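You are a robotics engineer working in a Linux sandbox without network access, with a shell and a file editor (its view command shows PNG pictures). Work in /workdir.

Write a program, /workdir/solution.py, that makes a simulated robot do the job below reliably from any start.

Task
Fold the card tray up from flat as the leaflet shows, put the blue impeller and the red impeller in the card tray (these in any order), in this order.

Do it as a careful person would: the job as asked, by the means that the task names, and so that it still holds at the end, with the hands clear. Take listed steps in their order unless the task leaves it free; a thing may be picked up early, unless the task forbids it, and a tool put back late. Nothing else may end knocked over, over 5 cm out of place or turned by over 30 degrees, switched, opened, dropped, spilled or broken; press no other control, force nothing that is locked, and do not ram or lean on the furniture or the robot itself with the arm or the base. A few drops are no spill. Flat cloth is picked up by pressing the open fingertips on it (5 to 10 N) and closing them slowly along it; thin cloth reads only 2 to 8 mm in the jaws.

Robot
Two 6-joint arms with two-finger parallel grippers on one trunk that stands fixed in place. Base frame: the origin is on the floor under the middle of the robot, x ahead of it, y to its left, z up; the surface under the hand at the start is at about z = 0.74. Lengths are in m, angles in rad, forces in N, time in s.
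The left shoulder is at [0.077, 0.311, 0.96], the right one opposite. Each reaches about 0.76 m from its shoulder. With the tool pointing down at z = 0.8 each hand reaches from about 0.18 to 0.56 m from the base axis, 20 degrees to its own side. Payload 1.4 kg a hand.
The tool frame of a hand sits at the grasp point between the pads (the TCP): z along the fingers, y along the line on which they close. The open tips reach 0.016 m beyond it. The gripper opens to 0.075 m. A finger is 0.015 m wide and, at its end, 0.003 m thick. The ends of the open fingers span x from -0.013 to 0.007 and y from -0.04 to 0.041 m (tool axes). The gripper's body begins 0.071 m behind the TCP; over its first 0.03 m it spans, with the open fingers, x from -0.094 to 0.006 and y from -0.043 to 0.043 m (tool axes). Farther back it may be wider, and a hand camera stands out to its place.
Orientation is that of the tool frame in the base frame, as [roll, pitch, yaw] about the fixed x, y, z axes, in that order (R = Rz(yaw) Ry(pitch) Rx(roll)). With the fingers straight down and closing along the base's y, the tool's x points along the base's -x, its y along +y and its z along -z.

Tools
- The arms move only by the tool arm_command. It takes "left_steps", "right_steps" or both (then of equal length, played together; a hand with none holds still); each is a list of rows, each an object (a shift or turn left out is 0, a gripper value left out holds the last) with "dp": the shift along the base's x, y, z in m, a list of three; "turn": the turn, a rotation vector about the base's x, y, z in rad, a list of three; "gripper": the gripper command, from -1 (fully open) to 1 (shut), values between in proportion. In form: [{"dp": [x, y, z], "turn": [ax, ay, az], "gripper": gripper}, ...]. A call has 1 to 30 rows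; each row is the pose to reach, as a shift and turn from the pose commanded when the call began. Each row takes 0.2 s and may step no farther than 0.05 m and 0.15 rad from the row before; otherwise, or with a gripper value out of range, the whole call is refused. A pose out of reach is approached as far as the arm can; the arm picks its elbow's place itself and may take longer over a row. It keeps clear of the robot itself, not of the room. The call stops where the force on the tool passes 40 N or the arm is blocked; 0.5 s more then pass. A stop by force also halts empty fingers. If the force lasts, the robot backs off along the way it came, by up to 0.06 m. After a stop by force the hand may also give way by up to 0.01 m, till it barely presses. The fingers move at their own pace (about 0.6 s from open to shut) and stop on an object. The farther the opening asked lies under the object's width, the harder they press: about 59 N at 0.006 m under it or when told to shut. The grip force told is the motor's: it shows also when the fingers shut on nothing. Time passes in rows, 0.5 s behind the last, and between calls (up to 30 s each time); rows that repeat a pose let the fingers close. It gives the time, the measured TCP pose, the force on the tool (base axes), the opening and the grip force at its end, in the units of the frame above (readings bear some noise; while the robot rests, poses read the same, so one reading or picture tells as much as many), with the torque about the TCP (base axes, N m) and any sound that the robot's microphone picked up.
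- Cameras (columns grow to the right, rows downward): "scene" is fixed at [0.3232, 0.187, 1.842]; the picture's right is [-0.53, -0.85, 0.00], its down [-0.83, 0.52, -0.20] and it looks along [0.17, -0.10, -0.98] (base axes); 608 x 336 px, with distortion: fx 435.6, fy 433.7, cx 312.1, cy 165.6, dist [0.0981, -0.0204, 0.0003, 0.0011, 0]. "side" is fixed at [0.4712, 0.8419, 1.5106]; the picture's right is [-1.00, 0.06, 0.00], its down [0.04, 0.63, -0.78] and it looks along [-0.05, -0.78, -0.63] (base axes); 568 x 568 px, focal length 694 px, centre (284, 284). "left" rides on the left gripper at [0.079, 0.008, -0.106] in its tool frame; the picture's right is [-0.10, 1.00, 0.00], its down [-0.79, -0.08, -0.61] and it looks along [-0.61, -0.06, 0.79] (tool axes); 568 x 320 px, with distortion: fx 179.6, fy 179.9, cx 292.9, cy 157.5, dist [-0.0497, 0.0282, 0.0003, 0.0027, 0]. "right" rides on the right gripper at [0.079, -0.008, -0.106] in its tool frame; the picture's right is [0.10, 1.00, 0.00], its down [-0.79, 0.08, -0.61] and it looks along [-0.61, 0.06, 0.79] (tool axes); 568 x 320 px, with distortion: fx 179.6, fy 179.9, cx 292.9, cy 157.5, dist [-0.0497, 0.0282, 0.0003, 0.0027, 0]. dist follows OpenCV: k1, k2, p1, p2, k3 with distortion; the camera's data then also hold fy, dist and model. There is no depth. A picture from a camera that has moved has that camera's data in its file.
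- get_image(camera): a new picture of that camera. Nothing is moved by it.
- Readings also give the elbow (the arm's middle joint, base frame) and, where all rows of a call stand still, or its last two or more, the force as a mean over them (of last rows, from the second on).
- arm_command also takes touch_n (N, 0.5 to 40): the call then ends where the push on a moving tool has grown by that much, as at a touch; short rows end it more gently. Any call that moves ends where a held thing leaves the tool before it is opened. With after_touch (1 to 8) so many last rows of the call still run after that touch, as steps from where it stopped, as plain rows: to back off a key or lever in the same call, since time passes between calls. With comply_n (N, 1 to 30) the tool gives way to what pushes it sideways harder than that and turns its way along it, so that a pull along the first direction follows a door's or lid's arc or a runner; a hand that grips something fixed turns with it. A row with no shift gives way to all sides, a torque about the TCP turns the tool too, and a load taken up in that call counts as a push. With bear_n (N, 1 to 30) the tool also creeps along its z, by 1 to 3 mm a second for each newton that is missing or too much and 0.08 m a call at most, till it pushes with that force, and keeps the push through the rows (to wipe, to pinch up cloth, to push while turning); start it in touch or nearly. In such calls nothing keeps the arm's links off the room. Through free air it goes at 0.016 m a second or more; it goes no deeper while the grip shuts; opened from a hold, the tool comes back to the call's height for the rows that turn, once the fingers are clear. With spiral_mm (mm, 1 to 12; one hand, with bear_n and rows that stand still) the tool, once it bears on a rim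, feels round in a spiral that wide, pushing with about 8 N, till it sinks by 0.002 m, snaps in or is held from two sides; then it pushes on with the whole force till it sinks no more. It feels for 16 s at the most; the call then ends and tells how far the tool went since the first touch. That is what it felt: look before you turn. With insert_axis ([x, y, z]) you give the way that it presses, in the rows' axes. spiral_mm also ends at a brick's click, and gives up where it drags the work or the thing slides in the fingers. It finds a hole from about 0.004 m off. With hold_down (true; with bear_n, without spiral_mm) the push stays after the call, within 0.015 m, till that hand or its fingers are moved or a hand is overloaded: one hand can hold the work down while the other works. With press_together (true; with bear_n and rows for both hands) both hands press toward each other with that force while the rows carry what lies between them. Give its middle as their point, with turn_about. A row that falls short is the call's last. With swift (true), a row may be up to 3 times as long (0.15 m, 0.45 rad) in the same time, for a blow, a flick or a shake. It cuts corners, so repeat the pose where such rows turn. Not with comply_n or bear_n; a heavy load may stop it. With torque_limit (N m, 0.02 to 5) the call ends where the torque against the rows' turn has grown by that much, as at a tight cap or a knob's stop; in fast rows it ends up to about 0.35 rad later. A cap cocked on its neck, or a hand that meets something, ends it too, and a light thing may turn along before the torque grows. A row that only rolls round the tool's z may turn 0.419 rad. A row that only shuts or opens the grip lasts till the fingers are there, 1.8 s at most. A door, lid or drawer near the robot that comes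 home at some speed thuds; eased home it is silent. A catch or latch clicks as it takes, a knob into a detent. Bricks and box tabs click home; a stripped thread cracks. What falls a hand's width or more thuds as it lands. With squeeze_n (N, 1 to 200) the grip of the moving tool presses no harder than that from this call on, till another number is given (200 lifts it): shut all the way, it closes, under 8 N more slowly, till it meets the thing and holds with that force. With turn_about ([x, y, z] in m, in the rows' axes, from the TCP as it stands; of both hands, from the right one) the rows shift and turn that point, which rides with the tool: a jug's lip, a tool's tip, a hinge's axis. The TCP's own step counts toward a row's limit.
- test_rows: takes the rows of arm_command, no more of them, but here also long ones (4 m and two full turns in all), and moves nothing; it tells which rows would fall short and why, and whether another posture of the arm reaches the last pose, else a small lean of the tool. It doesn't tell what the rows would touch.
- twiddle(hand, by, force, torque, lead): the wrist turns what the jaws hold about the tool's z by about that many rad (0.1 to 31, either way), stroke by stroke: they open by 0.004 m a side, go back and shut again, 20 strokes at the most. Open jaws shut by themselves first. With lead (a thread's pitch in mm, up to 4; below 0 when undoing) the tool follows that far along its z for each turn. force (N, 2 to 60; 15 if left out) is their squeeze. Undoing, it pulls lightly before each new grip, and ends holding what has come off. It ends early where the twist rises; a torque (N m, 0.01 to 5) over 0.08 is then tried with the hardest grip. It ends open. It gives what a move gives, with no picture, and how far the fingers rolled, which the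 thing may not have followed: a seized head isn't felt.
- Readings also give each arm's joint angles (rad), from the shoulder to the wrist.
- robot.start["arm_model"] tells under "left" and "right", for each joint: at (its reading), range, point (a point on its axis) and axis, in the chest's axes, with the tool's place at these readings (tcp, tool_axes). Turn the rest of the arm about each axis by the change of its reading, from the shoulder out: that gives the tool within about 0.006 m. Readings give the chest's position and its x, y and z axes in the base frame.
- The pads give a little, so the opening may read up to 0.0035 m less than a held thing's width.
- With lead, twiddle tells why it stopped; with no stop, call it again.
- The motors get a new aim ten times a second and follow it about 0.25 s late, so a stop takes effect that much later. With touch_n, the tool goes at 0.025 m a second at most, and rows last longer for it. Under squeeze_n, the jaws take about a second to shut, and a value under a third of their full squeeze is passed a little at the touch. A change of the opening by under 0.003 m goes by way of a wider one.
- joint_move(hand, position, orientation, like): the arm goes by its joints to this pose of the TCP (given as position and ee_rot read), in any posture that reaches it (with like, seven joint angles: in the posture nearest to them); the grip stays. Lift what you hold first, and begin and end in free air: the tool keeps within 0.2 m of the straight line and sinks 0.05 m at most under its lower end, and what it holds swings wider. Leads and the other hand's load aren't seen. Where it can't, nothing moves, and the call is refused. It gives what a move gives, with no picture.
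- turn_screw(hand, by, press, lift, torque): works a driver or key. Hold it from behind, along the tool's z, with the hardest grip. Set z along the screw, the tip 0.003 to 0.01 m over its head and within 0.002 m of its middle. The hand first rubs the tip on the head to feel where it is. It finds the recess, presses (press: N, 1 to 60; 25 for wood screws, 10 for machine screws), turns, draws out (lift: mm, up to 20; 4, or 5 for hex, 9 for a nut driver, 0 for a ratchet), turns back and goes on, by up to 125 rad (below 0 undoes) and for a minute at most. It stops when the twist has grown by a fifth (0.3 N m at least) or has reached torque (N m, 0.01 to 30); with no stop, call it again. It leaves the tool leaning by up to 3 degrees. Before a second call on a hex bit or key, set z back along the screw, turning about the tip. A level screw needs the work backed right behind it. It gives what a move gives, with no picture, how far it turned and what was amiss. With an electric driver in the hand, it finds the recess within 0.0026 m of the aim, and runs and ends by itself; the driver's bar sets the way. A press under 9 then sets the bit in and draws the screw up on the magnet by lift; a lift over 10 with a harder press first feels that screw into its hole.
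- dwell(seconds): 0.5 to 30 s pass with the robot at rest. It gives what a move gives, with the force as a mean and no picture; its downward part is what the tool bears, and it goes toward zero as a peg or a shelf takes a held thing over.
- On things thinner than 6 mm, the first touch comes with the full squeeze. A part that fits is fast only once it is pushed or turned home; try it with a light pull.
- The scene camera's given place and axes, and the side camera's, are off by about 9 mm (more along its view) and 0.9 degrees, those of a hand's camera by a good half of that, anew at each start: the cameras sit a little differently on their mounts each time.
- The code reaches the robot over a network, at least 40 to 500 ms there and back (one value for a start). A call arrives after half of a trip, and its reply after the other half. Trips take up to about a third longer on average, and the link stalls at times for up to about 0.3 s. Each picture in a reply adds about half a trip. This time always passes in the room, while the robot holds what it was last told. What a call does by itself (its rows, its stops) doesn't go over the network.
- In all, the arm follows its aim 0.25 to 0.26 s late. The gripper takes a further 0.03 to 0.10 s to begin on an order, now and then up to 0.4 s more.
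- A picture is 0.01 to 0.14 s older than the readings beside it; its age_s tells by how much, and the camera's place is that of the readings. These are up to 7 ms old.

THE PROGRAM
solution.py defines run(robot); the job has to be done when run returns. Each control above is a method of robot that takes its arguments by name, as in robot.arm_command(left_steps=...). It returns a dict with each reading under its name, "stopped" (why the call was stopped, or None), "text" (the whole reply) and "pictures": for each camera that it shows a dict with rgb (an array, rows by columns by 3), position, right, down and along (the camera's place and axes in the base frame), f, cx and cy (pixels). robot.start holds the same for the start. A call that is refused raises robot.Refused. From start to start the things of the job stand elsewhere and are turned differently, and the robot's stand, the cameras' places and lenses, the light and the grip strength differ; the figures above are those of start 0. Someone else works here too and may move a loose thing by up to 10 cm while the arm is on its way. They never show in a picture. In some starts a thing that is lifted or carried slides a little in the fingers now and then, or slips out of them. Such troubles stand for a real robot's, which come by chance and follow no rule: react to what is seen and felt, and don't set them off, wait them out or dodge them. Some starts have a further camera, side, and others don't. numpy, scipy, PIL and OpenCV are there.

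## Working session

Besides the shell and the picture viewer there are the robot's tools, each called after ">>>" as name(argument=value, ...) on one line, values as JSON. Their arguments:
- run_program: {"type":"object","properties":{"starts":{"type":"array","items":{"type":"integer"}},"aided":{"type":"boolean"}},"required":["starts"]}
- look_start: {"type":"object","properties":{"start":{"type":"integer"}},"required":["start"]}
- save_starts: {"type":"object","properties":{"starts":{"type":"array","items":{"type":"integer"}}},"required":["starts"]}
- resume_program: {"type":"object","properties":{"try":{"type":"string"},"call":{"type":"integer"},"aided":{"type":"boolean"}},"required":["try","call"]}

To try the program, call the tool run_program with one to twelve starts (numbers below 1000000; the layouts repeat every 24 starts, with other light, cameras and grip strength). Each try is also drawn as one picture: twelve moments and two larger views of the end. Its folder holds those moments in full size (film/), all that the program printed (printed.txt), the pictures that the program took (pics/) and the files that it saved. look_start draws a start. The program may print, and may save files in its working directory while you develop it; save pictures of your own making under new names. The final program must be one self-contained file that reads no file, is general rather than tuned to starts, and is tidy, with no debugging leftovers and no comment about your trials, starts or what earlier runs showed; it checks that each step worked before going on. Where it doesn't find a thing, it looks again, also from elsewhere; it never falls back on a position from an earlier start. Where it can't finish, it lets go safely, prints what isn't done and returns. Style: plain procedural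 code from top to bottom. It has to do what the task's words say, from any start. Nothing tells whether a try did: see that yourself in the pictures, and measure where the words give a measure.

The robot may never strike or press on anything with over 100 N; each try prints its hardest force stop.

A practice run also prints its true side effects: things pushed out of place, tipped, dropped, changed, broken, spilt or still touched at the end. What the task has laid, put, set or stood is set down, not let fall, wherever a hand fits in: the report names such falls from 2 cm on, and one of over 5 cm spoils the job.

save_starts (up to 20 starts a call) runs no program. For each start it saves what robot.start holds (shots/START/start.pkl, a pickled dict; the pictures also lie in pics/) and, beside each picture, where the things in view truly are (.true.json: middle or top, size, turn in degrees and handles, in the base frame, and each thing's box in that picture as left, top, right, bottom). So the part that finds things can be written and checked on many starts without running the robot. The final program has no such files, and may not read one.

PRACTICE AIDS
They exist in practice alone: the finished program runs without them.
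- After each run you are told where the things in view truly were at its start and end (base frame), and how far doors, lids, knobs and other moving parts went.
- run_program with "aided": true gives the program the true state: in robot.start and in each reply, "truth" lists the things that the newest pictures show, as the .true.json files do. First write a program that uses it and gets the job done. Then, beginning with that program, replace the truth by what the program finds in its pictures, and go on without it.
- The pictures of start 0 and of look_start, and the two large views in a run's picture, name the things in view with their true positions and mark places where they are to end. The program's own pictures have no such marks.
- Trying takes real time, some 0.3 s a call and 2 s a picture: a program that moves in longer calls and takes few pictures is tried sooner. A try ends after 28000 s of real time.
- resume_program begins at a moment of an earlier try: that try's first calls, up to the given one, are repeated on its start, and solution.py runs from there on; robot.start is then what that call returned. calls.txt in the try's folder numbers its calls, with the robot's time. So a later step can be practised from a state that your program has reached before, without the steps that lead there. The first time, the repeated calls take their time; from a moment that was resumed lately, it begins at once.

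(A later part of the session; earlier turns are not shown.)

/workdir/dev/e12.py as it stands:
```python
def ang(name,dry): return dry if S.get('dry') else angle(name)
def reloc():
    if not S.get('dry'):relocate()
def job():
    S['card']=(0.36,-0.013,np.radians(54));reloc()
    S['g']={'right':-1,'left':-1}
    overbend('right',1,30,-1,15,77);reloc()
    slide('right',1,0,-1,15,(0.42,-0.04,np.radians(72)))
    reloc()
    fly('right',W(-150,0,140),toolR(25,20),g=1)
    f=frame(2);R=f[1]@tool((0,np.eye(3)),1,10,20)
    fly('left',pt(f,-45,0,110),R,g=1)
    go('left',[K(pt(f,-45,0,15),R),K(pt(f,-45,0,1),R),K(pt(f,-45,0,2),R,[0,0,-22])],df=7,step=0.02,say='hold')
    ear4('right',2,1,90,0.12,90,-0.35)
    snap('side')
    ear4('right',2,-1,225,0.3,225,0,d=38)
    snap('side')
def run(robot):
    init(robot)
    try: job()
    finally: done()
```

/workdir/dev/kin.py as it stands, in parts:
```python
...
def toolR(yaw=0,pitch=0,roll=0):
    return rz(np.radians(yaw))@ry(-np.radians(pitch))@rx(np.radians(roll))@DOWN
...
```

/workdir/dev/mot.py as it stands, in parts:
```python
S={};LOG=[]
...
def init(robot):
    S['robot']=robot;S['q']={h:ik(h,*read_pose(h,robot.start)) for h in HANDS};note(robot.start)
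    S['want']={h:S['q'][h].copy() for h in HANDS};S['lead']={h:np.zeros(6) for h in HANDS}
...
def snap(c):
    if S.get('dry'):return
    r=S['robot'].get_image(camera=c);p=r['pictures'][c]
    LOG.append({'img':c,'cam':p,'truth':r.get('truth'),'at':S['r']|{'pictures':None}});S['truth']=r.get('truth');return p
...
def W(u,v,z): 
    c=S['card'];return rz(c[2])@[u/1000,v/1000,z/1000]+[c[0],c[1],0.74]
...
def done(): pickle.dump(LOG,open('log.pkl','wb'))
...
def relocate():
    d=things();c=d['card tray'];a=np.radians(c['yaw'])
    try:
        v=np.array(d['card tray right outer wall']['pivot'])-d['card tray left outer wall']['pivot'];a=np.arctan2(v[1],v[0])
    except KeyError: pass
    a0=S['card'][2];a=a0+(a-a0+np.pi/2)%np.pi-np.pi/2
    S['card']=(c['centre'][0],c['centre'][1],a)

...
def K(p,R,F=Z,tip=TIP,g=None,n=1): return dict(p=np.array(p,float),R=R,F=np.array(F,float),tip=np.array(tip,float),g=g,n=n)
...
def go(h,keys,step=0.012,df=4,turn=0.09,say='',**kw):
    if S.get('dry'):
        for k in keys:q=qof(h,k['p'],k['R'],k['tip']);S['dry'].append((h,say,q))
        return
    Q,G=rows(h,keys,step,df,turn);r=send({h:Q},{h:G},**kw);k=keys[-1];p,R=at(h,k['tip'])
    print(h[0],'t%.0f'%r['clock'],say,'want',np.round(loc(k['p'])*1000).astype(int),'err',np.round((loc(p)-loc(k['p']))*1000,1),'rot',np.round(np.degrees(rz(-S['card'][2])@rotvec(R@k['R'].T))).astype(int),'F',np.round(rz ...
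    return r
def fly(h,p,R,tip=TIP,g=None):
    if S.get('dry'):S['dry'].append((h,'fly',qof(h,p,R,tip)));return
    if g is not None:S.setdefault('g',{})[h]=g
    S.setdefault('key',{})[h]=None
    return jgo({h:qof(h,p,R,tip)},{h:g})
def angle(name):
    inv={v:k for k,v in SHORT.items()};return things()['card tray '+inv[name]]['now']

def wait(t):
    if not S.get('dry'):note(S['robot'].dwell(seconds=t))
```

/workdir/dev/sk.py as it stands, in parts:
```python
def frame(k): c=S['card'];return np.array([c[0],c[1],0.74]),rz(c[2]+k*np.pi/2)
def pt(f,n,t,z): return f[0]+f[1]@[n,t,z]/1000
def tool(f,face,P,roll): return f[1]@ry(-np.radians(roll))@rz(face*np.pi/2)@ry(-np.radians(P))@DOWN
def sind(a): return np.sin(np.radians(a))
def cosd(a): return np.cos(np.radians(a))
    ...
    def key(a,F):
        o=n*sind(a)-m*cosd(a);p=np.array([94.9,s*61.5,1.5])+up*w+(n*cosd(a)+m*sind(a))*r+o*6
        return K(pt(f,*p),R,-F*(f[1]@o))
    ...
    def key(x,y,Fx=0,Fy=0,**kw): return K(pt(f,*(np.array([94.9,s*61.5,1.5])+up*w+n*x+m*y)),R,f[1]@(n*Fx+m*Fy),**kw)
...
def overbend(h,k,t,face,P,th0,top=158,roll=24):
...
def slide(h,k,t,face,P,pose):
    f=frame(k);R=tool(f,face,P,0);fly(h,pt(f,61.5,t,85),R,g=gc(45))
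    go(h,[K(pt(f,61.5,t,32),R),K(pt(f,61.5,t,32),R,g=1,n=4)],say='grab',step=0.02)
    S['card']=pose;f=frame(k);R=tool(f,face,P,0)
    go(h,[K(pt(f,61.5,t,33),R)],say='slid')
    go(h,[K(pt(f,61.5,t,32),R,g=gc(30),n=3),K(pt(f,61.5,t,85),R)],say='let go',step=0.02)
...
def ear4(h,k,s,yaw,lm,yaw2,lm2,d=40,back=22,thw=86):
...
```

```bash
cd /workdir; cat dev/sk.py; cat dev/mk.py
```

```text
def frame(k): c=S['card'];return np.array([c[0],c[1],0.74]),rz(c[2]+k*np.pi/2)
def pt(f,n,t,z): return f[0]+f[1]@[n,t,z]/1000
def tool(f,face,P,roll): return f[1]@ry(-np.radians(roll))@rz(face*np.pi/2)@ry(-np.radians(P))@DOWN
def sind(a): return np.sin(np.radians(a))
def cosd(a): return np.cos(np.radians(a))
def gc(mm): return gcmd(mm/1000)
def pivot(h,k,D,L,t,face,P,th0,top,sq=11,N=24,a=7):
    f=frame(k);R=lambda r:tool(f,face,P,r);tA=lambda g:np.array([-1,face*g/2,16])/1000
    X=L*cosd(th0)+1.5*sind(th0);g0=min(75,X+a+6);A=lambda z:pt(f,D-a,t,z);r0=-3 if th0<8 else -1.5;F=[0,0,-N]
    share=0.25 if th0<8 else 0
    def both(w,z,F,**kw): return K(A(z)+R(r0)@(tA(w*(1-2*share))-tA(w)),R(r0),F,tip=tA(w*(1-2*share)),**kw)
    go(h,[K(A(L*sind(th0)+15),R(r0),tip=tA(g0),g=gc(g0)),K(A(1),R(r0),tip=tA(g0)),both(g0,3,F,n=2)],df=8,say='press')
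    go(h,[both(X+a,3,F,g=gc(X-6),n=3)],squeeze_n=sq,say='shut')
    g=X+a if S.get('dry') else gap(h)*1000
    go(h,[K(A(3),R(r),F,tip=tA(g-a*0.2*r/30)) for r in np.linspace(r0,top*0.6,6)[1:]],say='pivot')
    go(h,[K(A(3),R(r),F,tip=tA(g-a*0.2*r/30)) for r in list(np.linspace(top*0.6,top,4)[1:])+[top]*5],say='pivot')
    go(h,[K(A(5),R(top*0.6),tip=tA(75),g=-1,n=2),K(A(25),R(0),tip=tA(75))],df=12,turn=0.14,say='free')
def pinch(h,k,t,face,P,th0,sig):
    f=frame(k);R=tool(f,face,P,-sig);up=f[1]@[sind(sig),0,cosd(sig)];out=f[1]@[cosd(sig),0,-sind(sig)]
    edge=lambda th:pt(f,61.5+58*cosd(th)+1.5*sind(th),t,1.5+58*sind(th)-1.5*cosd(th))
    H=min(26,(58*sind(th0)-5.5)/cosd(sig))
    tB=lambda g:np.array([-1,-face*g/2,16])/1000+R.T@up*H/1000
    gp=lambda th:(H*sind(90-sig-th)+3)/cosd(90-sig-th)
    g0=min(72,gp(th0)+22)
    go(h,[K(edge(th0)+out*0.006+up*(H+15)/1000,R,tip=tB(g0),g=gc(g0)),K(edge(th0)+out*0.006,R,tip=tB(g0)),K(edge(th0)-out*0.003,R,tip=tB(g0),n=2)],say='straddle')
    keys=[K(edge(th0)-out*0.003,R,tip=tB(gp(th0)+4),g=gc(gp(th0)+4),n=2)]
    for th in np.linspace(th0,90-sig,7)[1:]: keys.append(K(edge(th),R,[0,0,-5],tip=tB(gp(th)),g=gc(gp(th)-3)))
    keys[-1]['g']=1;keys[-1]['n']=2;go(h,keys,say='close',squeeze_n=200)
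    return np.array([-1,0,16])/1000-R.T@up*(58-H)/1000
def bend(h,k,t,face,P,tip,th,F=6,say='bend',n=1):
    f=frame(k);go(h,[K(pt(f,61.5,t,1.5),tool(f,face,P,th-90),[0,0,-F],tip=tip,n=n)],say=say)
def letgo(h,k,t,face,P,tip,th):
    f=frame(k);R=tool(f,face,P,th-90);p=pt(f,61.5,t,1.5)
    go(h,[K(p,R,tip=tip),K(p,R,tip=tip,g=gc(50),n=2),K(p+[0,0,0.045],R,tip=tip)],say='let go')
def hold(h,k,n,t,yaw,P,N=20):
    f=frame(k);R=f[1]@toolR(yaw,P)
    fly(h,pt(f,n,t,90),R,g=1)
    go(h,[K(pt(f,n,t,15),R),K(pt(f,n,t,1),R),K(pt(f,n,t,2),R,[0,0,-N])],df=7,step=0.02,say='hold')
def unhold(h):
    k=S['key'][h] if not S.get('dry') else None
    if k:go(h,[K(k['p']+[0,0,0.004],k['R'],n=2),K(k['p']+[0,0,0.1],k['R'])],df=10,step=0.025,say='unhold')
def ear(h,k,s,thw,yaw,P,top=140,r=38,w=33):
    f=frame(k);R=f[1]@toolR(yaw,P);up=np.array([0,s*cosd(thw),sind(thw)]);m=np.array([0,-s*sind(thw),cosd(thw)]);n=np.array([1,0,0])
    def key(a,F):
        o=n*sind(a)-m*cosd(a);p=np.array([94.9,s*61.5,1.5])+up*w+(n*cosd(a)+m*sind(a))*r+o*6
        return K(pt(f,*p),R,-F*(f[1]@o))
    k0=key(-25,0);fly(h,k0['p']+[0,0,0.05],R,g=1)
    go(h,[k0]+[key(a,1.5+a/100) for a in np.linspace(0,90,7)],say='ear90',step=0.015)
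    go(h,[key(a,1.5+a/100) for a in np.linspace(90,top,5)[1:]]+[key(top,1.5+top/100)]*6,say='ear top')
    k1=key(top*0.5,0)
    go(h,[key(top*0.85,1),key(top*0.7,0),k1,K(k1['p']+[0,0,0.055],R)],say='ear free',step=0.02)
def ear2(h,k,s,thw,yaw,P,w=28,d=36,back=18):
    f=frame(k);R=f[1]@toolR(yaw,P);up=np.array([0,s*cosd(thw),sind(thw)]);m=np.array([0,-s*sind(thw),cosd(thw)]);n=np.array([1,0,0])
    def key(x,y,Fx=0,Fy=0,**kw): return K(pt(f,*(np.array([94.9,s*61.5,1.5])+up*w+n*x+m*y)),R,f[1]@(n*Fx+m*Fy),**kw)
    k0=key(38,-28);fly(h,k0['p']+[0,0,0.05],R,g=1)
    go(h,[k0,key(38,-8,0,1),key(36,15,-0.5,1.5),key(25,d-4,-1.5,1),key(8,d,-2,0.3)],say='ear90',step=0.015)
    go(h,[key(-back,d,-2.2,0),key(-back,d,-2.2,0,n=6)],say='ear top')
    k1=key(28,d)
    go(h,[key(5,d,-0.5,0),k1,K(k1['p']+[0,0,0.055],R)],say='ear free',step=0.02)
def flap(h,k,face,P,sig=25,t=0):
    f=frame(k);R=lambda r:tool(f,face,P,r);tB=lambda g:np.array([-1,-face*g/2,16])/1000;tA=lambda g:np.array([-1,face*g/2,16])/1000
    def key(u,z,Fn=0,Fz=0,r=-sig,tip=tB(50),**kw): return K(pt(f,u,t,z),R(r),f[1]@[Fn,0,Fz],tip=tip,**kw)
    fly(h,pt(f,190,t,70),R(0),g=-1)
    pivot(h,k,163.1,56,t,face,P,0,30,a=9,N=16);snap('side')
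    go(h,[key(232,40,g=gc(50)),key(230,12),key(228,3,n=2),key(207,3)],say='under')
    arc=lambda a,r:key(98.2+r*cosd(a),1.5+r*sind(a),-1.5*sind(a)-0.5,1.5*cosd(a))
    go(h,[arc(7,108),arc(15,106),arc(25,103)],say='lift');snap('side')
    go(h,[arc(40,98),arc(55,95),arc(70,94)],say='lift')
    go(h,[key(100,95,-2.5,0)],say='up');snap('side')
    go(h,[key(75,90,-4,-2),key(58,75,-2,-4),key(54,66,-1,-5)],say='over');snap('side')
    go(h,[key(54,66,-1,-5,tip=tB(25),g=gc(25),n=2),key(54,66,-1,-5,tip=tB(0),g=1,n=2),key(54,68,-1,-5,r=0,tip=tB(0))],say='shut');snap('side')
    go(h,[key(51,68,-1,-5,r=0,tip=tA(30),g=gc(30),n=2),key(51,68,-1,-5,r=0,tip=tA(60),g=gc(60),n=2)],say='open')
    go(h,[key(53,42,0,-5,r=0,tip=tA(60))],say='down');snap('side')
    go(h,[key(64,27,0,-5,r=0,tip=tA(42),g=gc(40),n=3)],say='down');snap('side')
    go(h,[key(78,20,0,-3,r=0,tip=tA(24),g=gc(22),n=3)],say='down')
    go(h,[key(90,20,0,0,r=0,tip=tA(10),g=gc(4),n=4)],say='click');snap('side')
    go(h,[key(80,20,0,0,r=0,tip=tA(30),g=gc(30),n=3),key(80,100,r=0,tip=tA(30))],say='off');snap('side')
def ear3(h,k,s,face,thw,sig=22,w=32,d=40,back=14):
    f=frame(k);ahead=s*face>0;R=tool(f,face,25 if ahead else 3,-sig);up=np.array([0,s*cosd(thw),sind(thw)]);m=np.array([0,-s*sind(thw),cosd(thw)]);n=np.array([1,0,0])
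    def key(x,y,Fx=0,Fy=0,**kw): return K(pt(f,*(np.array([94.9,s*61.5,1.5])+up*w+n*x+m*y)),R,f[1]@(n*Fx+m*Fy),**kw)
    e=0 if ahead else -8
    k0=key(41,-32+e);fly(h,k0['p']+[0,0,0.05],R,g=1)
    go(h,[k0,key(41,-12+e,0,1),key(40,5+e,-0.3,1.5)],say='ear20',step=0.015)
    go(h,[key(35,20+e,-1,1.3)],say='ear45',step=0.015)
    go(h,[key(24,d-6+e,-1.5,1),key(8,d+e,-2,0.3)],say='ear90',step=0.015)
    go(h,[key(-back,d+e,-2.2,0),key(-back,d+e,-2.2,0,n=6)],say='ear top')
    k1=key(28,d+e)
    go(h,[key(5,d+e,-0.5,0),k1,K(k1['p']+[0,0,0.05],R)],say='ear free',step=0.02)
def over(h,k,face,P,sig=25,t=0):
    f=frame(k);R=lambda r:tool(f,face,P,r);tB=lambda g:np.array([-1,-face*g/2,16])/1000;tA=lambda g:np.array([-1,face*g/2,16])/1000
    def key(u,z,Fn=0,Fz=0,r=-sig,tip=tB(50),**kw): return K(pt(f,u,t,z),R(r),f[1]@[Fn,0,Fz],tip=tip,**kw)
    go(h,[key(75,92,-3.5,-1.5),key(58,76,-2.5,-3.5),key(55,70,-2,-4)],say='over')
    go(h,[key(55,70,-2,-4,tip=tB(25),g=gc(25),n=2),key(55,70,-2,-4,tip=tB(0),g=1,n=2),key(54,71,-2,-4,r=10,tip=tB(0))],say='shut');snap('side')
    go(h,[key(54,71,-2,-4,r=10,tip=tA(20),g=gc(20),n=2),key(54,71,-2,-4,r=10,tip=tA(40),g=gc(40),n=2),key(54,71,-2,-4,r=10,tip=tA(62),g=gc(62),n=3)],say='open')
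    go(h,[key(54,66,-2,-4,r=-15,tip=tA(62))],say='catch');snap('side')
    go(h,[key(54,50,-2.5,-4.5,r=-10,tip=tA(50),g=gc(50),n=3)],say='down');snap('side')
    go(h,[key(58,36,-3.5,-4,r=-8,tip=tA(44),g=gc(43),n=3)],say='down')
    go(h,[key(66,27,-4.5,-3,r=-6,tip=tA(35),g=gc(33),n=3)],say='down');snap('side')
    go(h,[key(78,22,-5,-2,r=-3,tip=tA(22),g=gc(20),n=3)],say='down')
    go(h,[key(90,20,-4,0,r=0,tip=tA(10),g=gc(4),n=4)],say='pinch');snap('side')
    go(h,[key(90,20,0,-12,r=0,tip=tA(10),g=1,n=4)],say='seat');snap('side')
    go(h,[key(90,20,0,0,r=0,tip=tA(10)),key(80,20,0,0,r=0,tip=tA(30),g=gc(30),n=3),key(80,100,r=0,tip=tA(30))],say='off');snap('side')
def over(h,k,face,P,sig=25,t=0):
    f=frame(k);R=lambda r:tool(f,face,P,r);tB=lambda g:np.array([-1,-face*g/2,16])/1000;tA=lambda g:np.array([-1,face*g/2,16])/1000
    def key(u,z,Fn=0,Fz=0,r=-sig,tip=tA(50),**kw): return K(pt(f,u,t,z),R(r),f[1]@[Fn,0,Fz],tip=tip,**kw)
    go(h,[key(150,100,-0.5,tip=tB(50)),key(185,112,tip=tB(50)),key(198,112)],say='leave',step=0.02);snap('side')
    go(h,[key(195,74),key(170,76,-1),key(135,86,-2,0.5),key(100,93,-2.5,0)],say='up',step=0.015)
    go(h,[key(78,88,-3.5,-1.5),key(64,74,-1.5,-4.5)],say='over');snap('side')
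    go(h,[key(58,58,-1.5,-5,r=-14,n=3)],say='down');snap('side')
    go(h,[key(60,42,-2.5,-5,r=-9,tip=tA(44),g=gc(43),n=3)],say='down')
    go(h,[key(68,30,-4,-4,r=-6,tip=tA(35),g=gc(33),n=3)],say='down');snap('side')
    go(h,[key(78,24,-5,-2,r=-3,tip=tA(22),g=gc(20),n=3)],say='down')
    go(h,[key(90,22,-4,0,r=0,tip=tA(10),g=gc(4),n=4)],say='pinch');snap('side')
    go(h,[key(90,22,0,-12,r=0,tip=tA(10),g=1,n=4)],say='seat');snap('side')
    go(h,[key(90,22,0,0,r=0,tip=tA(10)),key(80,22,0,0,r=0,tip=tA(30),g=gc(30),n=3),key(80,100,r=0,tip=tA(30))],say='off');snap('side')
def overbend(h,k,t,face,P,th0,top=158,roll=24):
    f=frame(k);R=lambda r:tool(f,face,P,r);tA=lambda g:np.array([-1,face*g/2,16])/1000
    vA=max(0,61.5+58*cosd(th0)+1.5-70)
    def key(z,r,g,F=(0,0,0),**kw): return K(pt(f,vA,t,z),R(r),f[1]@F,tip=tA(g),g=gc(g),**kw)
    fly(h,pt(f,vA,t,85),R(-2),tip=tA(75),g=-1)
    go(h,[key(12,-2,75),key(2,-2,75,n=2),key(3,-2,75,(0,0,-20))],df=8,step=0.02,say='press')
    gth=lambda th:(0.1+(61.5-vA)*sind(th)/-cosd(th))/(sind(roll)+cosd(roll)*sind(th)/-cosd(th))
    go(h,[key(3,12,75,(-1,0,-22)),key(3,roll,70,(-2,0,-22)),key(3,roll,gth(115),(-4,0,-22),n=2),key(3,roll,gth(130),(-6,0,-24),n=2)],say='roll')
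    go(h,[key(3,roll,gth(a),(-9,0,-27),n=3) for a in(140,150,top)],say='close');wait(4)
    go(h,[key(3,roll,45,(-4,0,-22),n=2),key(3,roll,75,(0,0,-10),n=2),key(5,5,75),key(80,0,75)],say='off',df=8,step=0.02)
def slide(h,k,t,face,P,pose):
    f=frame(k);R=tool(f,face,P,0);fly(h,pt(f,61.5,t,85),R,g=gc(45))
    go(h,[K(pt(f,61.5,t,32),R),K(pt(f,61.5,t,32),R,g=1,n=4)],say='grab',step=0.02)
    S['card']=pose;f=frame(k);R=tool(f,face,P,0)
    go(h,[K(pt(f,61.5,t,33),R)],say='slid')
    go(h,[K(pt(f,61.5,t,32),R,g=gc(30),n=3),K(pt(f,61.5,t,85),R)],say='let go',step=0.02)
def leaning(f,yaw,ln,lt):
    z=np.array([-ln,-lt,-1.]);z/=np.linalg.norm(z);x=-np.array([cosd(yaw),sind(yaw),0]);x-=z*(x@z);x/=np.linalg.norm(x)
    return f[1]@np.array([x,np.cross(z,x),z]).T
def ear4(h,k,s,yaw,lm,yaw2,lm2,d=40,back=22,thw=86):
    f=frame(k);up=np.array([0,s*cosd(thw),sind(thw)]);m=np.array([0,-s*sind(thw),cosd(thw)]);n=np.array([1,0,0])
    R1=leaning(f,yaw,0.42,s*lm);R2=leaning(f,yaw2,0.42,s*lm2)
    def key(x,y,w,R,Fx=0,Fy=0,**kw): return K(pt(f,*(np.array([94.9,s*61.5,1.5])+up*w+n*x+m*y)),R,f[1]@(n*Fx+m*Fy),**kw)
    k0=key(40,-50,9,R1);fly(h,k0['p']+[0,0,0.07],R1,g=1)
    go(h,[k0,key(43,-25,9,R1,0,0.5),key(46,-7,9,R1,0,1.3)],say='ear0',step=0.015)
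    go(h,[key(46,3,9,R1,-0.3,1.6)],say='ear12',step=0.015)
    go(h,[key(42,20,9,R1,-1,1.5)],say='ear35',step=0.015)
    go(h,[key(28,d-6,20,R2,-1.5,1),key(8,d,32,R2,-2,0.3)],say='ear90',step=0.015)
    go(h,[key(-back,d,34,R2,-2.4,0),key(-back,d,34,R2,-2.4,0,n=6)],say='ear top')
    k1=key(22,d,34,R2)
    go(h,[key(5,d,34,R2,-0.5,0),k1,K(k1['p']+[0,0,0.05],R2)],say='ear free',step=0.02)
import sys,pickle,glob,numpy as np
src=open('kin.py').read()+open('mot.py').read()+open('sk.py').read()+open(sys.argv[1]).read()
if len(sys.argv)>2:
    L=[l for l in pickle.load(open(glob.glob(f'../runs/{sys.argv[2]}*')[0]+'/log.pkl','rb')) if 'cmd' in l]
    t=float(sys.argv[3]);l=min(L,key=lambda l:abs(l['clock']-t));print('resume at',l['clock'])
    src=src.replace("note(robot.start)\n","note(robot.start)\n    S['q']={%s}\n"%','.join("'%s':np.array(%s)"%(h,[float(x) for x in l['cmd'][h]]) for h in('left','right')))
open('../solution.py','w').write(src)
ns={};exec(src,ns);ns['S']['dry']=[0]
try: ns['job']()
finally:
    last=None
    for h,say,q in ns['S']['dry'][1:]:
        L=ns['links'](h,q)
        if say!=last:print(h,say,np.round(q,2),'wrist',np.round(L[4][0],2),'j4',np.round(L[3][0],2))
        last=say
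```

>>> resume_program(try="025_start16", call=55, aided=true)

```text
start 16: the program crashed; ended at 167 s after 6 calls; force stops 1, the hardest at 40 N; side effects: sample tray is still touched; sample tray back is still touched; picture: runs/026_start16/film.png
truly, at the start (base frame, m): card tray middle [0.452, 0.013, 0.741], turned 90.0 degrees; blue impeller middle [0.731, -0.324, 0.763], turned 85.0 degrees; card tray inside top [0.448, 0.013, 0.743], turned 90.0 degrees; red impeller middle [0.301, 0.288, 0.763], turned 134.0 degrees; card tray right back ear middle [0.362, 0.135, 0.741], turned to 0.0 degrees (shut 90.0, open 0.0); card tray right wall top middle [0.451, 0.173, 0.741], turned to 0.0 degrees (shut 90.0, open 0.0); card tray right outer wall middle [0.451, 0.141, 0.741], turned to 0.0 degrees (shut 90.0, open 0.0); card tray right inner wall middle [0.45, 0.205, 0.741], turned to 0.0 degrees (shut 90.0, open 0.0); card tray back wall middle [0.361, 0.013, 0.741], turned to 0.0 degrees (shut 90.0, open 0.0); card tray right front ear middle [0.54, 0.136, 0.741], turned to 0.0 degrees (shut 90.0, open 0.0); new disc middle [0.46, 0.39, 0.748], turned -82.0 degrees; card tray left back ear middle [0.363, -0.11, 0.741], turned to 0.0 degrees (shut 90.0, open 0.0); card tray front wall middle [0.542, 0.014, 0.741], turned to 0.0 degrees (shut 90.0, open 0.0); card tray left outer wall middle [0.453, -0.114, 0.741], turned to 0.0 degrees (shut 90.0, open 0.0); card tray left wall top middle [0.453, -0.147, 0.741], turned to 0.0 degrees (shut 90.0, open 0.0); card tray left inner wall middle [0.453, -0.178, 0.741], turned to 0.0 degrees (shut 90.0, open 0.0)
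truly, at the end (base frame, m): card tray middle [0.377, -0.025, 0.741], turned 56.0 degrees; blue impeller middle [0.731, -0.324, 0.763], turned 85.0 degrees; card tray inside top [0.374, -0.022, 0.743], turned 56.0 degrees; red impeller middle [0.301, 0.288, 0.763], turned 134.0 degrees; card tray back wall middle [0.33, 0.007, 0.77], turned to 99.2 degrees (shut 90.0, open 0.0); card tray left back ear middle [0.261, -0.094, 0.769], turned to -1.0 degrees (shut 90.0, open 0.0); card tray left outer wall middle [0.306, -0.131, 0.742], turned to 0.4 degrees (shut 90.0, open 0.0); card tray front wall middle [0.428, -0.059, 0.771], turned to 90.5 degrees (shut 90.0, open 0.0); card tray left wall top middle [0.288, -0.157, 0.742], turned to 0.0 degrees (shut 90.0, open 0.0); card tray left front ear middle [0.373, -0.165, 0.769], turned to -29.0 degrees (shut 90.0, open 0.0); card tray right back ear middle [0.398, 0.109, 0.769], turned to 0.3 degrees (shut 90.0, open 0.0); card tray left inner wall middle [0.27, -0.184, 0.742], turned to -0.0 degrees (shut 90.0, open 0.0); card tray right outer wall middle [0.448, 0.081, 0.742], turned to 0.4 degrees (shut 90.0, open 0.0); card tray right front ear middle [0.505, 0.032, 0.769], turned to -29.1 degrees (shut 90.0, open 0.0); card tray right wall top middle [0.466, 0.108, 0.742], turned to -0.1 degrees (shut 90.0, open 0.0); card tray right inner wall middle [0.484, 0.134, 0.742], turned to -0.1 degrees (shut 90.0, open 0.0)
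truly, parts that move: card tray right back ear turns from 90 (shut) to 0 (open) degrees: 0 at the start, -14.5 to 0.3 on the way, 0.3 at the end; card tray right wall top turns from 90 (shut) to 0 (open) degrees: 0 at the start, -0.1 to 0 on the way, -0.1 at the end; card tray right outer wall turns from 90 (shut) to 0 (open) degrees: 0 at the start, 0 to 0.8 on the way, 0.4 at the end; card tray right inner wall turns from 90 (shut) to 0 (open) degrees: 0 at the start, -0.1 to 0 on the way, -0.1 at the end; card tray back wall turns from 90 (shut) to 0 (open) degrees: 0 at the start, 0 to 141.7 on the way, 99.2 at the end; card tray right front ear turns from 90 (shut) to 0 (open) degrees: 0 at the start, -57.9 to 0 on the way, -29.1 at the end; card tray left back ear turns from 90 (shut) to 0 (open) degrees: 0 at the start, -14.5 to 0 on the way, -1 at the end; card tray front wall turns from 90 (shut) to 0 (open) degrees: 0 at the start, 0 to 154.7 on the way, 90.5 at the end
r t156 press want [-30   6   3] err [-2.9  1.3  1.5] rot [0 0 0] F [  0   3 -20] gap 74.8/0 F=91 B=77 lf=-29 rf=-29 Lo=1 Ro=1 @[0 0 1] 54 0
r t158 roll want [-30   6   3] err [-3.1 -2.8  1.8] rot [-2  2  0] F [  0  -5 -21] gap 43.8/0 F=91 B=133 lf=-29 rf=-29 @[0 0 1] 54 0
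r t161 close want [-30   6   3] err [-3.8  2.2  2.4] rot [0 2 0] F [  1  -9 -26] gap 30.2/6 F=91 B=142 lf=-29 lb=-14 rf=-29 rb=-14 Lo=1 @[ 0 -7  1] 55 0
STOP stopped in row 2 (right hand): the force on the tool passed its limit at 40 N (the readings are from after the stop); the commanded pose is now the measured one
   ** ['stopped in row 2 (right hand): the force on the tool passed its limit at 40 N (the readings are from after the stop); the commanded pose is now the measured one']
Traceback (most recent call last):
  File "solution.py", line 390, in run
    try: job()
         ~~~^^
  File "solution.py", line 377, in job
    overbend('right',1,30,-1,15,77);reloc()
    ~~~~~~~~^^^^^^^^^^^^^^^^^^^^^^^
  File "solution.py", line 349, in overbend
    go(h,[key(3,roll,45,(-4,0,-22),n=2),key(3,roll,75,(0,0,-10),n=2),key(5,5,75),key(80,0,75)],say='off',df=8,step=0.02)
    ~~^^^^^^^^^^^^^^^^^^^^^^^^^^^^^^^^^^^^^^^^^^^^^^^^^^^^^^^^^^^^^^^^^^^^^^^^^^^^^^^^^^^^^^^^^^^^^^^^^^^^^^^^^^^^^^^^^^
  File "solution.py", line 212, in go
    Q,G=rows(h,keys,step,df,turn);r=send({h:Q},{h:G},**kw);k=keys[-1];p,R=at(h,k['tip'])
                                    ~~~~^^^^^^^^^^^^^^^^^^
  File "solution.py", line 93, in send
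    raise RuntimeError('short')
RuntimeError: short
```

```bash
cd /workdir/dev; python3 - <<'E'
s=open('sk.py').read()
s=s.replace("""go(h,[key(3,roll,45,(-4,0,-22),n=2),key(3,roll,75,(0,0,-10),n=2),key(5,5,75),key(80,0,75)],say='off',df=8,step=0.02)""","""go(h,[key(3,roll,gth(top),(-5,0,-12)),key(3,roll,45,(-2,0,-8),n=2),key(3,roll,75,(0,0,-4),n=2),key(5,5,75),key(80,0,75)],say='off',df=8,step=0.02)""")
s=s.replace("key(3,roll,gth(a),(-9,0,-27),n=3) for a in(140,150,top)]","key(3,roll,gth(a),(-8,0,-24),n=3) for a in(140,150,top)]")
open('sk.py','w').write(s)
s=open('e12.py').read().replace("overbend('right',1,30,-1,15,77)","overbend('right',1,30,-1,15,77,top=161)")
open('e12.py','w').write(s)
E
python3 mk.py e12.py 025 152 | tail -5
```

```text
right ear12 [ 0.63  0.26  2.75 -0.36  0.05  1.44] wrist [ 0.23 -0.17  0.92] j4 [ 0.21 -0.19  0.98]
right ear35 [ 0.58  0.29  2.69 -0.33  0.08  1.48] wrist [ 0.25 -0.17  0.92] j4 [ 0.22 -0.19  0.98]
right ear90 [0.43 0.3  2.41 0.13 0.35 1.62] wrist [ 0.31 -0.18  0.94] j4 [ 0.29 -0.19  1.01]
right ear top [0.54 0.37 2.24 0.22 0.31 1.52] wrist [ 0.33 -0.14  0.96] j4 [ 0.31 -0.15  1.03]
right ear free [0.48 0.31 2.32 0.2  0.33 1.58] wrist [ 0.32 -0.16  0.96] j4 [ 0.3  -0.17  1.03]
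```

>>> resume_program(try="025_start16", call=55, aided=true)

```text
start 16: the program crashed; ended at 161 s after 4 calls; force stops 1, the hardest at 40 N; side effects: sample tray is still touched; sample tray back is still touched; picture: runs/027_start16/film.png
truly, at the start (base frame, m): card tray middle [0.452, 0.013, 0.741], turned 90.0 degrees; blue impeller middle [0.731, -0.324, 0.763], turned 85.0 degrees; card tray inside top [0.448, 0.013, 0.743], turned 90.0 degrees; red impeller middle [0.301, 0.288, 0.763], turned 134.0 degrees; card tray right back ear middle [0.362, 0.135, 0.741], turned to 0.0 degrees (shut 90.0, open 0.0); card tray right wall top middle [0.451, 0.173, 0.741], turned to 0.0 degrees (shut 90.0, open 0.0); card tray right outer wall middle [0.451, 0.141, 0.741], turned to 0.0 degrees (shut 90.0, open 0.0); card tray right inner wall middle [0.45, 0.205, 0.741], turned to 0.0 degrees (shut 90.0, open 0.0); card tray back wall middle [0.361, 0.013, 0.741], turned to 0.0 degrees (shut 90.0, open 0.0); card tray right front ear middle [0.54, 0.136, 0.741], turned to 0.0 degrees (shut 90.0, open 0.0); new disc middle [0.46, 0.39, 0.748], turned -82.0 degrees; card tray left back ear middle [0.363, -0.11, 0.741], turned to 0.0 degrees (shut 90.0, open 0.0); card tray front wall middle [0.542, 0.014, 0.741], turned to 0.0 degrees (shut 90.0, open 0.0); card tray left outer wall middle [0.453, -0.114, 0.741], turned to 0.0 degrees (shut 90.0, open 0.0); card tray left wall top middle [0.453, -0.147, 0.741], turned to 0.0 degrees (shut 90.0, open 0.0); card tray left inner wall middle [0.453, -0.178, 0.741], turned to 0.0 degrees (shut 90.0, open 0.0)
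truly, at the end (base frame, m): card tray middle [0.395, -0.044, 0.741], turned 51.0 degrees; blue impeller middle [0.731, -0.324, 0.763], turned 85.0 degrees; card tray inside top [0.392, -0.042, 0.743], turned 51.0 degrees; red impeller middle [0.301, 0.288, 0.763], turned 134.0 degrees; card tray back wall middle [0.347, -0.005, 0.771], turned to 88.4 degrees (shut 90.0, open 0.0); card tray left back ear middle [0.269, -0.099, 0.769], turned to -0.4 degrees (shut 90.0, open 0.0); card tray left outer wall middle [0.314, -0.143, 0.742], turned to 0.2 degrees (shut 90.0, open 0.0); card tray front wall middle [0.442, -0.083, 0.771], turned to 90.6 degrees (shut 90.0, open 0.0); card tray left wall top middle [0.294, -0.168, 0.742], turned to 0.0 degrees (shut 90.0, open 0.0); card tray left front ear middle [0.377, -0.183, 0.769], turned to -29.0 degrees (shut 90.0, open 0.0); card tray right back ear middle [0.425, 0.09, 0.769], turned to 0.1 degrees (shut 90.0, open 0.0); card tray left inner wall middle [0.273, -0.192, 0.742], turned to -0.0 degrees (shut 90.0, open 0.0); card tray right outer wall middle [0.476, 0.054, 0.742], turned to 0.3 degrees (shut 90.0, open 0.0); card tray right front ear middle [0.528, 0.0, 0.769], turned to -29.1 degrees (shut 90.0, open 0.0); card tray right wall top middle [0.497, 0.079, 0.742], turned to -0.1 degrees (shut 90.0, open 0.0); card tray right inner wall middle [0.517, 0.104, 0.742], turned to -0.1 degrees (shut 90.0, open 0.0)
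truly, parts that move: card tray right back ear turns from 90 (shut) to 0 (open) degrees: 0 at the start, -0.3 to 0.1 on the way, 0.1 at the end; card tray right wall top turns from 90 (shut) to 0 (open) degrees: 0 at the start, -0.1 to 0 on the way, -0.1 at the end; card tray right outer wall turns from 90 (shut) to 0 (open) degrees: 0 at the start, 0 to 0.7 on the way, 0.3 at the end; card tray right inner wall turns from 90 (shut) to 0 (open) degrees: 0 at the start, -0.1 to 0 on the way, -0.1 at the end; card tray back wall turns from 90 (shut) to 0 (open) degrees: 0 at the start, 0 to 133 on the way, 88.4 at the end; card tray right front ear turns from 90 (shut) to 0 (open) degrees: 0 at the start, -29.2 to 0 on the way, -29.1 at the end; card tray left back ear turns from 90 (shut) to 0 (open) degrees: 0 at the start, -0.4 to 0 on the way, -0.4 at the end; card tray front wall turns from 90 (shut) to 0 (open) degrees: 0 at the start, 0 to 91.2 on the way, 90.6 at the end
r t156 press want [-30   6   3] err [-2.3  1.   2. ] rot [0 0 0] F [  0   3 -19] gap 74.8/0 F=91 B=77 lf=-29 rf=-29 Lo=1 Ro=1 @[0 0 1] 54 0
r t158 roll want [-30   6   3] err [-3.3 -3.   1.9] rot [-2  2  0] F [  0  -5 -20] gap 43.8/0 F=91 B=133 lf=-29 rf=-29 @[0 0 1] 54 0
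STOP stopped in row 8 (right hand): the force on the tool passed its limit at 40 N (the readings are from after the stop); the commanded pose is now the measured one
   ** ['stopped in row 8 (right hand): the force on the tool passed its limit at 40 N (the readings are from after the stop); the commanded pose is now the measured one']
Traceback (most recent call last):
  File "solution.py", line 390, in run
    try: job()
         ~~~^^
  File "solution.py", line 377, in job
    overbend('right',1,30,-1,15,77,top=161);reloc()
    ~~~~~~~~^^^^^^^^^^^^^^^^^^^^^^^^^^^^^^^
  File "solution.py", line 348, in overbend
    go(h,[key(3,roll,gth(a),(-8,0,-24),n=3) for a in(140,150,top)],say='close');wait(4)
    ~~^^^^^^^^^^^^^^^^^^^^^^^^^^^^^^^^^^^^^^^^^^^^^^^^^^^^^^^^^^^^^^^^^^^^^^^^^
  File "solution.py", line 212, in go
    Q,G=rows(h,keys,step,df,turn);r=send({h:Q},{h:G},**kw);k=keys[-1];p,R=at(h,k['tip'])
                                    ~~~~^^^^^^^^^^^^^^^^^^
  File "solution.py", line 93, in send
    raise RuntimeError('short')
RuntimeError: short
```

```bash
cd /workdir/dev; cat >> sk.py <<'E'
def crease(h,k,t,face,P,th0,top=148,r=45):
    f=frame(k);R=lambda a:tool(f,face,P,a)
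    def key(a,F,roll,r=r,o=4.5,**kw): return K(pt(f,61.5+r*cosd(a)+o*sind(a),t,1.5+r*sind(a)-o*cosd(a)*0.4),R(roll),f[1]@[-F*sind(a),0,F*cosd(a)],**kw)
    k0=key(th0-22,0,-20);fly(h,k0['p']+[0,0,0.06],R(-20),g=1)
    go(h,[k0,key(th0,1,-20),key(100,3,-12),key(120,4.5,0)],say='push',step=0.015)
    go(h,[key(135,5,0),key(top,6,0,n=3)],say='crease');wait(4)
    go(h,[key(130,2,0),key(105,0,-5),key(80,0,-15),K(key(80,0,-15)['p']+[0,0,0.05],R(-15))],say='off',step=0.02)
def holder(h,k,n,t,face,P,roll,N=20,fly_=True):
    f=frame(k);R=tool(f,face,P,roll)
    if fly_:fly(h,pt(f,n,t,110),R,g=1)
    else:go(h,[K(S['key'][h]['p']+[0,0,0.006],S['key'][h]['R'],n=2)] if not S.get('dry') else [],df=10,say='ease')
    go(h,[K(pt(f,n,t,12),R),K(pt(f,n,t,1),R,n=3),K(pt(f,n,t,2),R,[0,0,-N])],df=7,step=0.02,say='hold')
E
cat > e12.py <<'E'
def ang(name,dry): return dry if S.get('dry') else angle(name)
def reloc():
    if not S.get('dry'):relocate()
def job():
    S['card']=(0.36,-0.013,np.radians(54));reloc()
    S['g']={'right':-1,'left':-1}
    slide('right',1,0,-1,15,(0.42,-0.04,np.radians(72)))
    reloc()
    fly('right',W(-150,0,140),toolR(25,20),g=1)
    holder('left',2,-45,25,1,10,20)
    crease('right',1,45,-1,15,77);snap('side');reloc()
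    holder('left',2,-45,0,1,10,20,fly_=False)
    ear4('right',2,1,90,0.12,90,-0.35)
    snap('side')
    ear4('right',2,-1,225,0.3,225,0,d=38)
    snap('side')
def run(robot):
    init(robot)
    try: job()
    finally: done()
E
python3 mk.py e12.py 025 152
```

```text
resume at 151.9
right fly [0.9  0.52 1.72 0.62 0.07 0.06] wrist [0.31 0.01 1.01] j4 [ 0.3  -0.    1.08]
right grab [0.9  0.62 1.8  0.44 0.07 0.06] wrist [0.31 0.01 0.96] j4 [ 0.3  -0.    1.03]
right slid [0.72 0.64 1.77 0.49 0.19 0.53] wrist [ 0.36 -0.03  0.96] j4 [ 0.35 -0.04  1.03]
right let go [0.72 0.64 1.77 0.49 0.19 0.53] wrist [ 0.36 -0.03  0.96] j4 [ 0.35 -0.04  1.03]
right fly [0.33 0.11 2.05 0.61 0.09 0.11] wrist [ 0.36 -0.2   1.07] j4 [ 0.33 -0.21  1.13]
left hold [-0.53  0.98  1.26  0.6  -0.32  0.26] wrist [0.48 0.05 0.93] j4 [0.46 0.06 1.  ]
right fly [ 0.91  0.24  2.13  0.38 -0.17  0.45] wrist [ 0.26 -0.04  1.01] j4 [ 0.24 -0.07  1.08]
right push [ 0.91  0.4   2.22  0.14 -0.17  0.45] wrist [ 0.26 -0.04  0.95] j4 [ 0.24 -0.07  1.02]
right crease [0.6  0.57 1.87 0.47 0.22 0.65] wrist [ 0.38 -0.08  0.96] j4 [ 0.36 -0.09  1.03]
right off [0.61 0.56 1.88 0.48 0.21 0.65] wrist [ 0.37 -0.08  0.96] j4 [ 0.36 -0.09  1.04]
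left hold [-0.54  0.89  1.45  0.51 -0.32  0.27] wrist [0.46 0.06 0.93] j4 [0.44 0.07 1.  ]
right fly [ 0.01  0.86  1.27  0.98  0.47 -0.29] wrist [ 0.52 -0.3   0.98] j4 [ 0.52 -0.3   1.05]
right ear0 [ 0.01  0.98  1.34  0.78  0.47 -0.29] wrist [ 0.52 -0.3   0.91] j4 [ 0.52 -0.3   0.98]
right ear12 [ 0.03  0.8   1.68  0.61  0.47 -0.32] wrist [ 0.47 -0.29  0.91] j4 [ 0.47 -0.29  0.99]
right ear35 [ 0.06  0.76  1.76  0.56  0.47 -0.35] wrist [ 0.46 -0.28  0.91] j4 [ 0.45 -0.28  0.99]
right ear90 [ 0.2   0.43  2.29 -0.07  0.23 -0.6 ] wrist [ 0.37 -0.24  0.94] j4 [ 0.34 -0.24  1.  ]
right ear top [ 0.33  0.45  2.17  0.01  0.16 -0.72] wrist [ 0.39 -0.19  0.95] j4 [ 0.35 -0.2   1.01]
right ear free [ 0.27  0.41  2.24 -0.01  0.19 -0.66] wrist [ 0.38 -0.21  0.95] j4 [ 0.34 -0.22  1.01]
right fly [ 0.88 -0.16  2.72  0.1  -0.06  1.22] wrist [ 0.19 -0.15  0.98] j4 [ 0.16 -0.17  1.05]
right ear0 [ 0.88  0.24  2.82 -0.4  -0.06  1.22] wrist [ 0.19 -0.15  0.91] j4 [ 0.16 -0.18  0.98]
right ear12 [ 0.63  0.26  2.75 -0.36  0.05  1.44] wrist [ 0.23 -0.17  0.92] j4 [ 0.21 -0.19  0.98]
right ear35 [ 0.58  0.29  2.69 -0.33  0.08  1.48] wrist [ 0.25 -0.17  0.92] j4 [ 0.22 -0.19  0.98]
right ear90 [0.43 0.3  2.41 0.13 0.35 1.62] wrist [ 0.31 -0.18  0.94] j4 [ 0.29 -0.19  1.01]
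right ear top [0.54 0.37 2.24 0.22 0.31 1.52] wrist [ 0.33 -0.14  0.96] j4 [ 0.31 -0.15  1.03]
right ear free [0.48 0.31 2.32 0.2  0.33 1.58] wrist [ 0.32 -0.16  0.96] j4 [ 0.3  -0.17  1.03]
```

```bash
cd /workdir/dev; cat >> sk.py <<'E'
def crease(h,k,t,yaw,P0,P1,th0,top=148,r=45):
    f=frame(k);R=lambda a:f[1]@toolR(yaw,P0+(P1-P0)*a)
    def key(a,F,s,r=r,o=5.5,**kw): return K(pt(f,61.5+r*cosd(a)+o*sind(a),t,1.5+r*sind(a)-o*cosd(a)*0.3),R(s),f[1]@[-F*sind(a),0,F*cosd(a)],**kw)
    k0=key(th0-25,0,0);fly(h,k0['p']+[0,0,0.06],R(0),g=1)
    go(h,[k0,key(th0,1,0),key(100,3,0.3),key(120,4.5,0.7)],say='push',step=0.015)
    go(h,[key(135,5,1),key(top,6,1,n=3)],say='crease');wait(4)
    go(h,[key(130,2,1),key(105,0,0.5),key(80,0,0.2),K(key(80,0,0.2)['p']+[0,0,0.05],R(0.2))],say='off',step=0.02)
E
sed -i "s/crease('right',1,45,-1,15,77)/crease('right',1,35,200,30,15,77)/" e12.py;python3 mk.py e12.py 025 152 | grep -E "push|crease|off"
```

```text
right push [ 0.87  0.4   2.21  0.16 -0.33 -0.75] wrist [ 0.27 -0.05  0.95] j4 [ 0.25 -0.07  1.02]
right crease [ 0.63  0.59  1.84  0.48 -0.09 -0.57] wrist [ 0.37 -0.07  0.96] j4 [ 0.36 -0.08  1.03]
right off [ 0.64  0.58  1.84  0.49 -0.09 -0.58] wrist [ 0.37 -0.07  0.96] j4 [ 0.36 -0.08  1.04]
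```

>>> resume_program(try="025_start16", call=55, aided=true)

```text
start 16: the program crashed; ended at 153 s after 1 calls; force stops 0; side effects: none; picture: runs/028_start16/film.png
truly, at the start (base frame, m): card tray middle [0.452, 0.013, 0.741], turned 90.0 degrees; blue impeller middle [0.731, -0.324, 0.763], turned 85.0 degrees; card tray inside top [0.448, 0.013, 0.743], turned 90.0 degrees; red impeller middle [0.301, 0.288, 0.763], turned 134.0 degrees; card tray right back ear middle [0.362, 0.135, 0.741], turned to 0.0 degrees (shut 90.0, open 0.0); card tray right wall top middle [0.451, 0.173, 0.741], turned to 0.0 degrees (shut 90.0, open 0.0); card tray right outer wall middle [0.451, 0.141, 0.741], turned to 0.0 degrees (shut 90.0, open 0.0); card tray right inner wall middle [0.45, 0.205, 0.741], turned to 0.0 degrees (shut 90.0, open 0.0); card tray back wall middle [0.361, 0.013, 0.741], turned to 0.0 degrees (shut 90.0, open 0.0); card tray right front ear middle [0.54, 0.136, 0.741], turned to 0.0 degrees (shut 90.0, open 0.0); new disc middle [0.46, 0.39, 0.748], turned -82.0 degrees; card tray left back ear middle [0.363, -0.11, 0.741], turned to 0.0 degrees (shut 90.0, open 0.0); card tray front wall middle [0.542, 0.014, 0.741], turned to 0.0 degrees (shut 90.0, open 0.0); card tray left outer wall middle [0.453, -0.114, 0.741], turned to 0.0 degrees (shut 90.0, open 0.0); card tray left wall top middle [0.453, -0.147, 0.741], turned to 0.0 degrees (shut 90.0, open 0.0); card tray left inner wall middle [0.453, -0.178, 0.741], turned to 0.0 degrees (shut 90.0, open 0.0)
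truly, at the end (base frame, m): card tray middle [0.36, -0.013, 0.741], turned 54.0 degrees; blue impeller middle [0.731, -0.324, 0.763], turned 85.0 degrees; card tray inside top [0.357, -0.011, 0.743], turned 54.0 degrees; red impeller middle [0.301, 0.288, 0.763], turned 134.0 degrees; card tray back wall middle [0.305, 0.027, 0.77], turned to 76.7 degrees (shut 90.0, open 0.0); card tray front wall middle [0.41, -0.049, 0.771], turned to 91.2 degrees (shut 90.0, open 0.0); card tray left back ear middle [0.234, -0.072, 0.768], turned to -0.2 degrees (shut 90.0, open 0.0); card tray right back ear middle [0.377, 0.126, 0.768], turned to -0.1 degrees (shut 90.0, open 0.0); card tray left outer wall middle [0.286, -0.116, 0.742], turned to 0.7 degrees (shut 90.0, open 0.0); card tray right outer wall middle [0.435, 0.09, 0.742], turned to 0.7 degrees (shut 90.0, open 0.0); card tray left front ear middle [0.351, -0.153, 0.769], turned to -29.2 degrees (shut 90.0, open 0.0); card tray left wall top middle [0.267, -0.143, 0.742], turned to 0.0 degrees (shut 90.0, open 0.0); card tray right front ear middle [0.49, 0.04, 0.769], turned to -29.2 degrees (shut 90.0, open 0.0); card tray right wall top middle [0.454, 0.116, 0.742], turned to -0.1 degrees (shut 90.0, open 0.0); card tray left inner wall middle [0.248, -0.168, 0.743], turned to -0.0 degrees (shut 90.0, open 0.0); card tray right inner wall middle [0.473, 0.142, 0.743], turned to -0.1 degrees (shut 90.0, open 0.0)
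truly, parts that move: card tray right back ear turns from 90 (shut) to 0 (open) degrees: 0 at the start, -0.1 to 0 on the way, -0.1 at the end; card tray right wall top turns from 90 (shut) to 0 (open) degrees: 0 at the start, -0.1 to 0 on the way, -0.1 at the end; card tray right outer wall turns from 90 (shut) to 0 (open) degrees: 0 at the start, 0 to 0.7 on the way, 0.7 at the end; card tray right inner wall turns from 90 (shut) to 0 (open) degrees: 0 at the start, -0.1 to 0 on the way, -0.1 at the end; card tray back wall turns from 90 (shut) to 0 (open) degrees: 0 at the start, 0 to 76.7 on the way, 76.7 at the end; card tray right front ear turns from 90 (shut) to 0 (open) degrees: 0 at the start, -29.2 to 0 on the way, -29.2 at the end; card tray left back ear turns from 90 (shut) to 0 (open) degrees: 0 at the start, -0.2 to 0 on the way, -0.2 at the end; card tray front wall turns from 90 (shut) to 0 (open) degrees: 0 at the start, 0 to 91.2 on the way, 91.2 at the end
   ** ['right hand out of reach, approached as far as the arm can: row 4 (row 4: the arm would meet the other arm; short by 0.007 m and 0.0 rad)']
Traceback (most recent call last):
  File "solution.py", line 408, in run
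    try: job()
         ~~~^^
  File "solution.py", line 396, in job
    slide('right',1,0,-1,15,(0.42,-0.04,np.radians(72)))
    ~~~~~^^^^^^^^^^^^^^^^^^^^^^^^^^^^^^^^^^^^^^^^^^^^^^^
  File "solution.py", line 351, in slide
    f=frame(k);R=tool(f,face,P,0);fly(h,pt(f,61.5,t,85),R,g=gc(45))
                                  ~~~^^^^^^^^^^^^^^^^^^^^^^^^^^^^^^
  File "solution.py", line 219, in fly
    return jgo({h:qof(h,p,R,tip)},{h:g})
  File "solution.py", line 110, in jgo
    return send({h:led(h,Q+[Q[-1]]*hold,comp) for h,Q in P.items()},g,**kw)
  File "solution.py", line 93, in send
    raise RuntimeError('short')
RuntimeError: short
```

```bash
cd /workdir/dev; sed -i "s/    slide('right',1,0,-1,15/    fly('left',np.array([0.4,0.22,0.9]),toolR(-20,10),g=1)\n    slide('right',1,0,-1,15/" e12.py;python3 mk.py e12.py 025 152 | head -3
```

```text
resume at 151.9
left fly [-0.24  0.28  1.75  0.91 -0.05 -0.14] wrist [0.4  0.22 1.09] j4 [0.39 0.22 1.16]
right grab [0.9  0.62 1.8  0.44 0.07 0.06] wrist [0.31 0.01 0.96] j4 [ 0.3  -0.    1.03]
```

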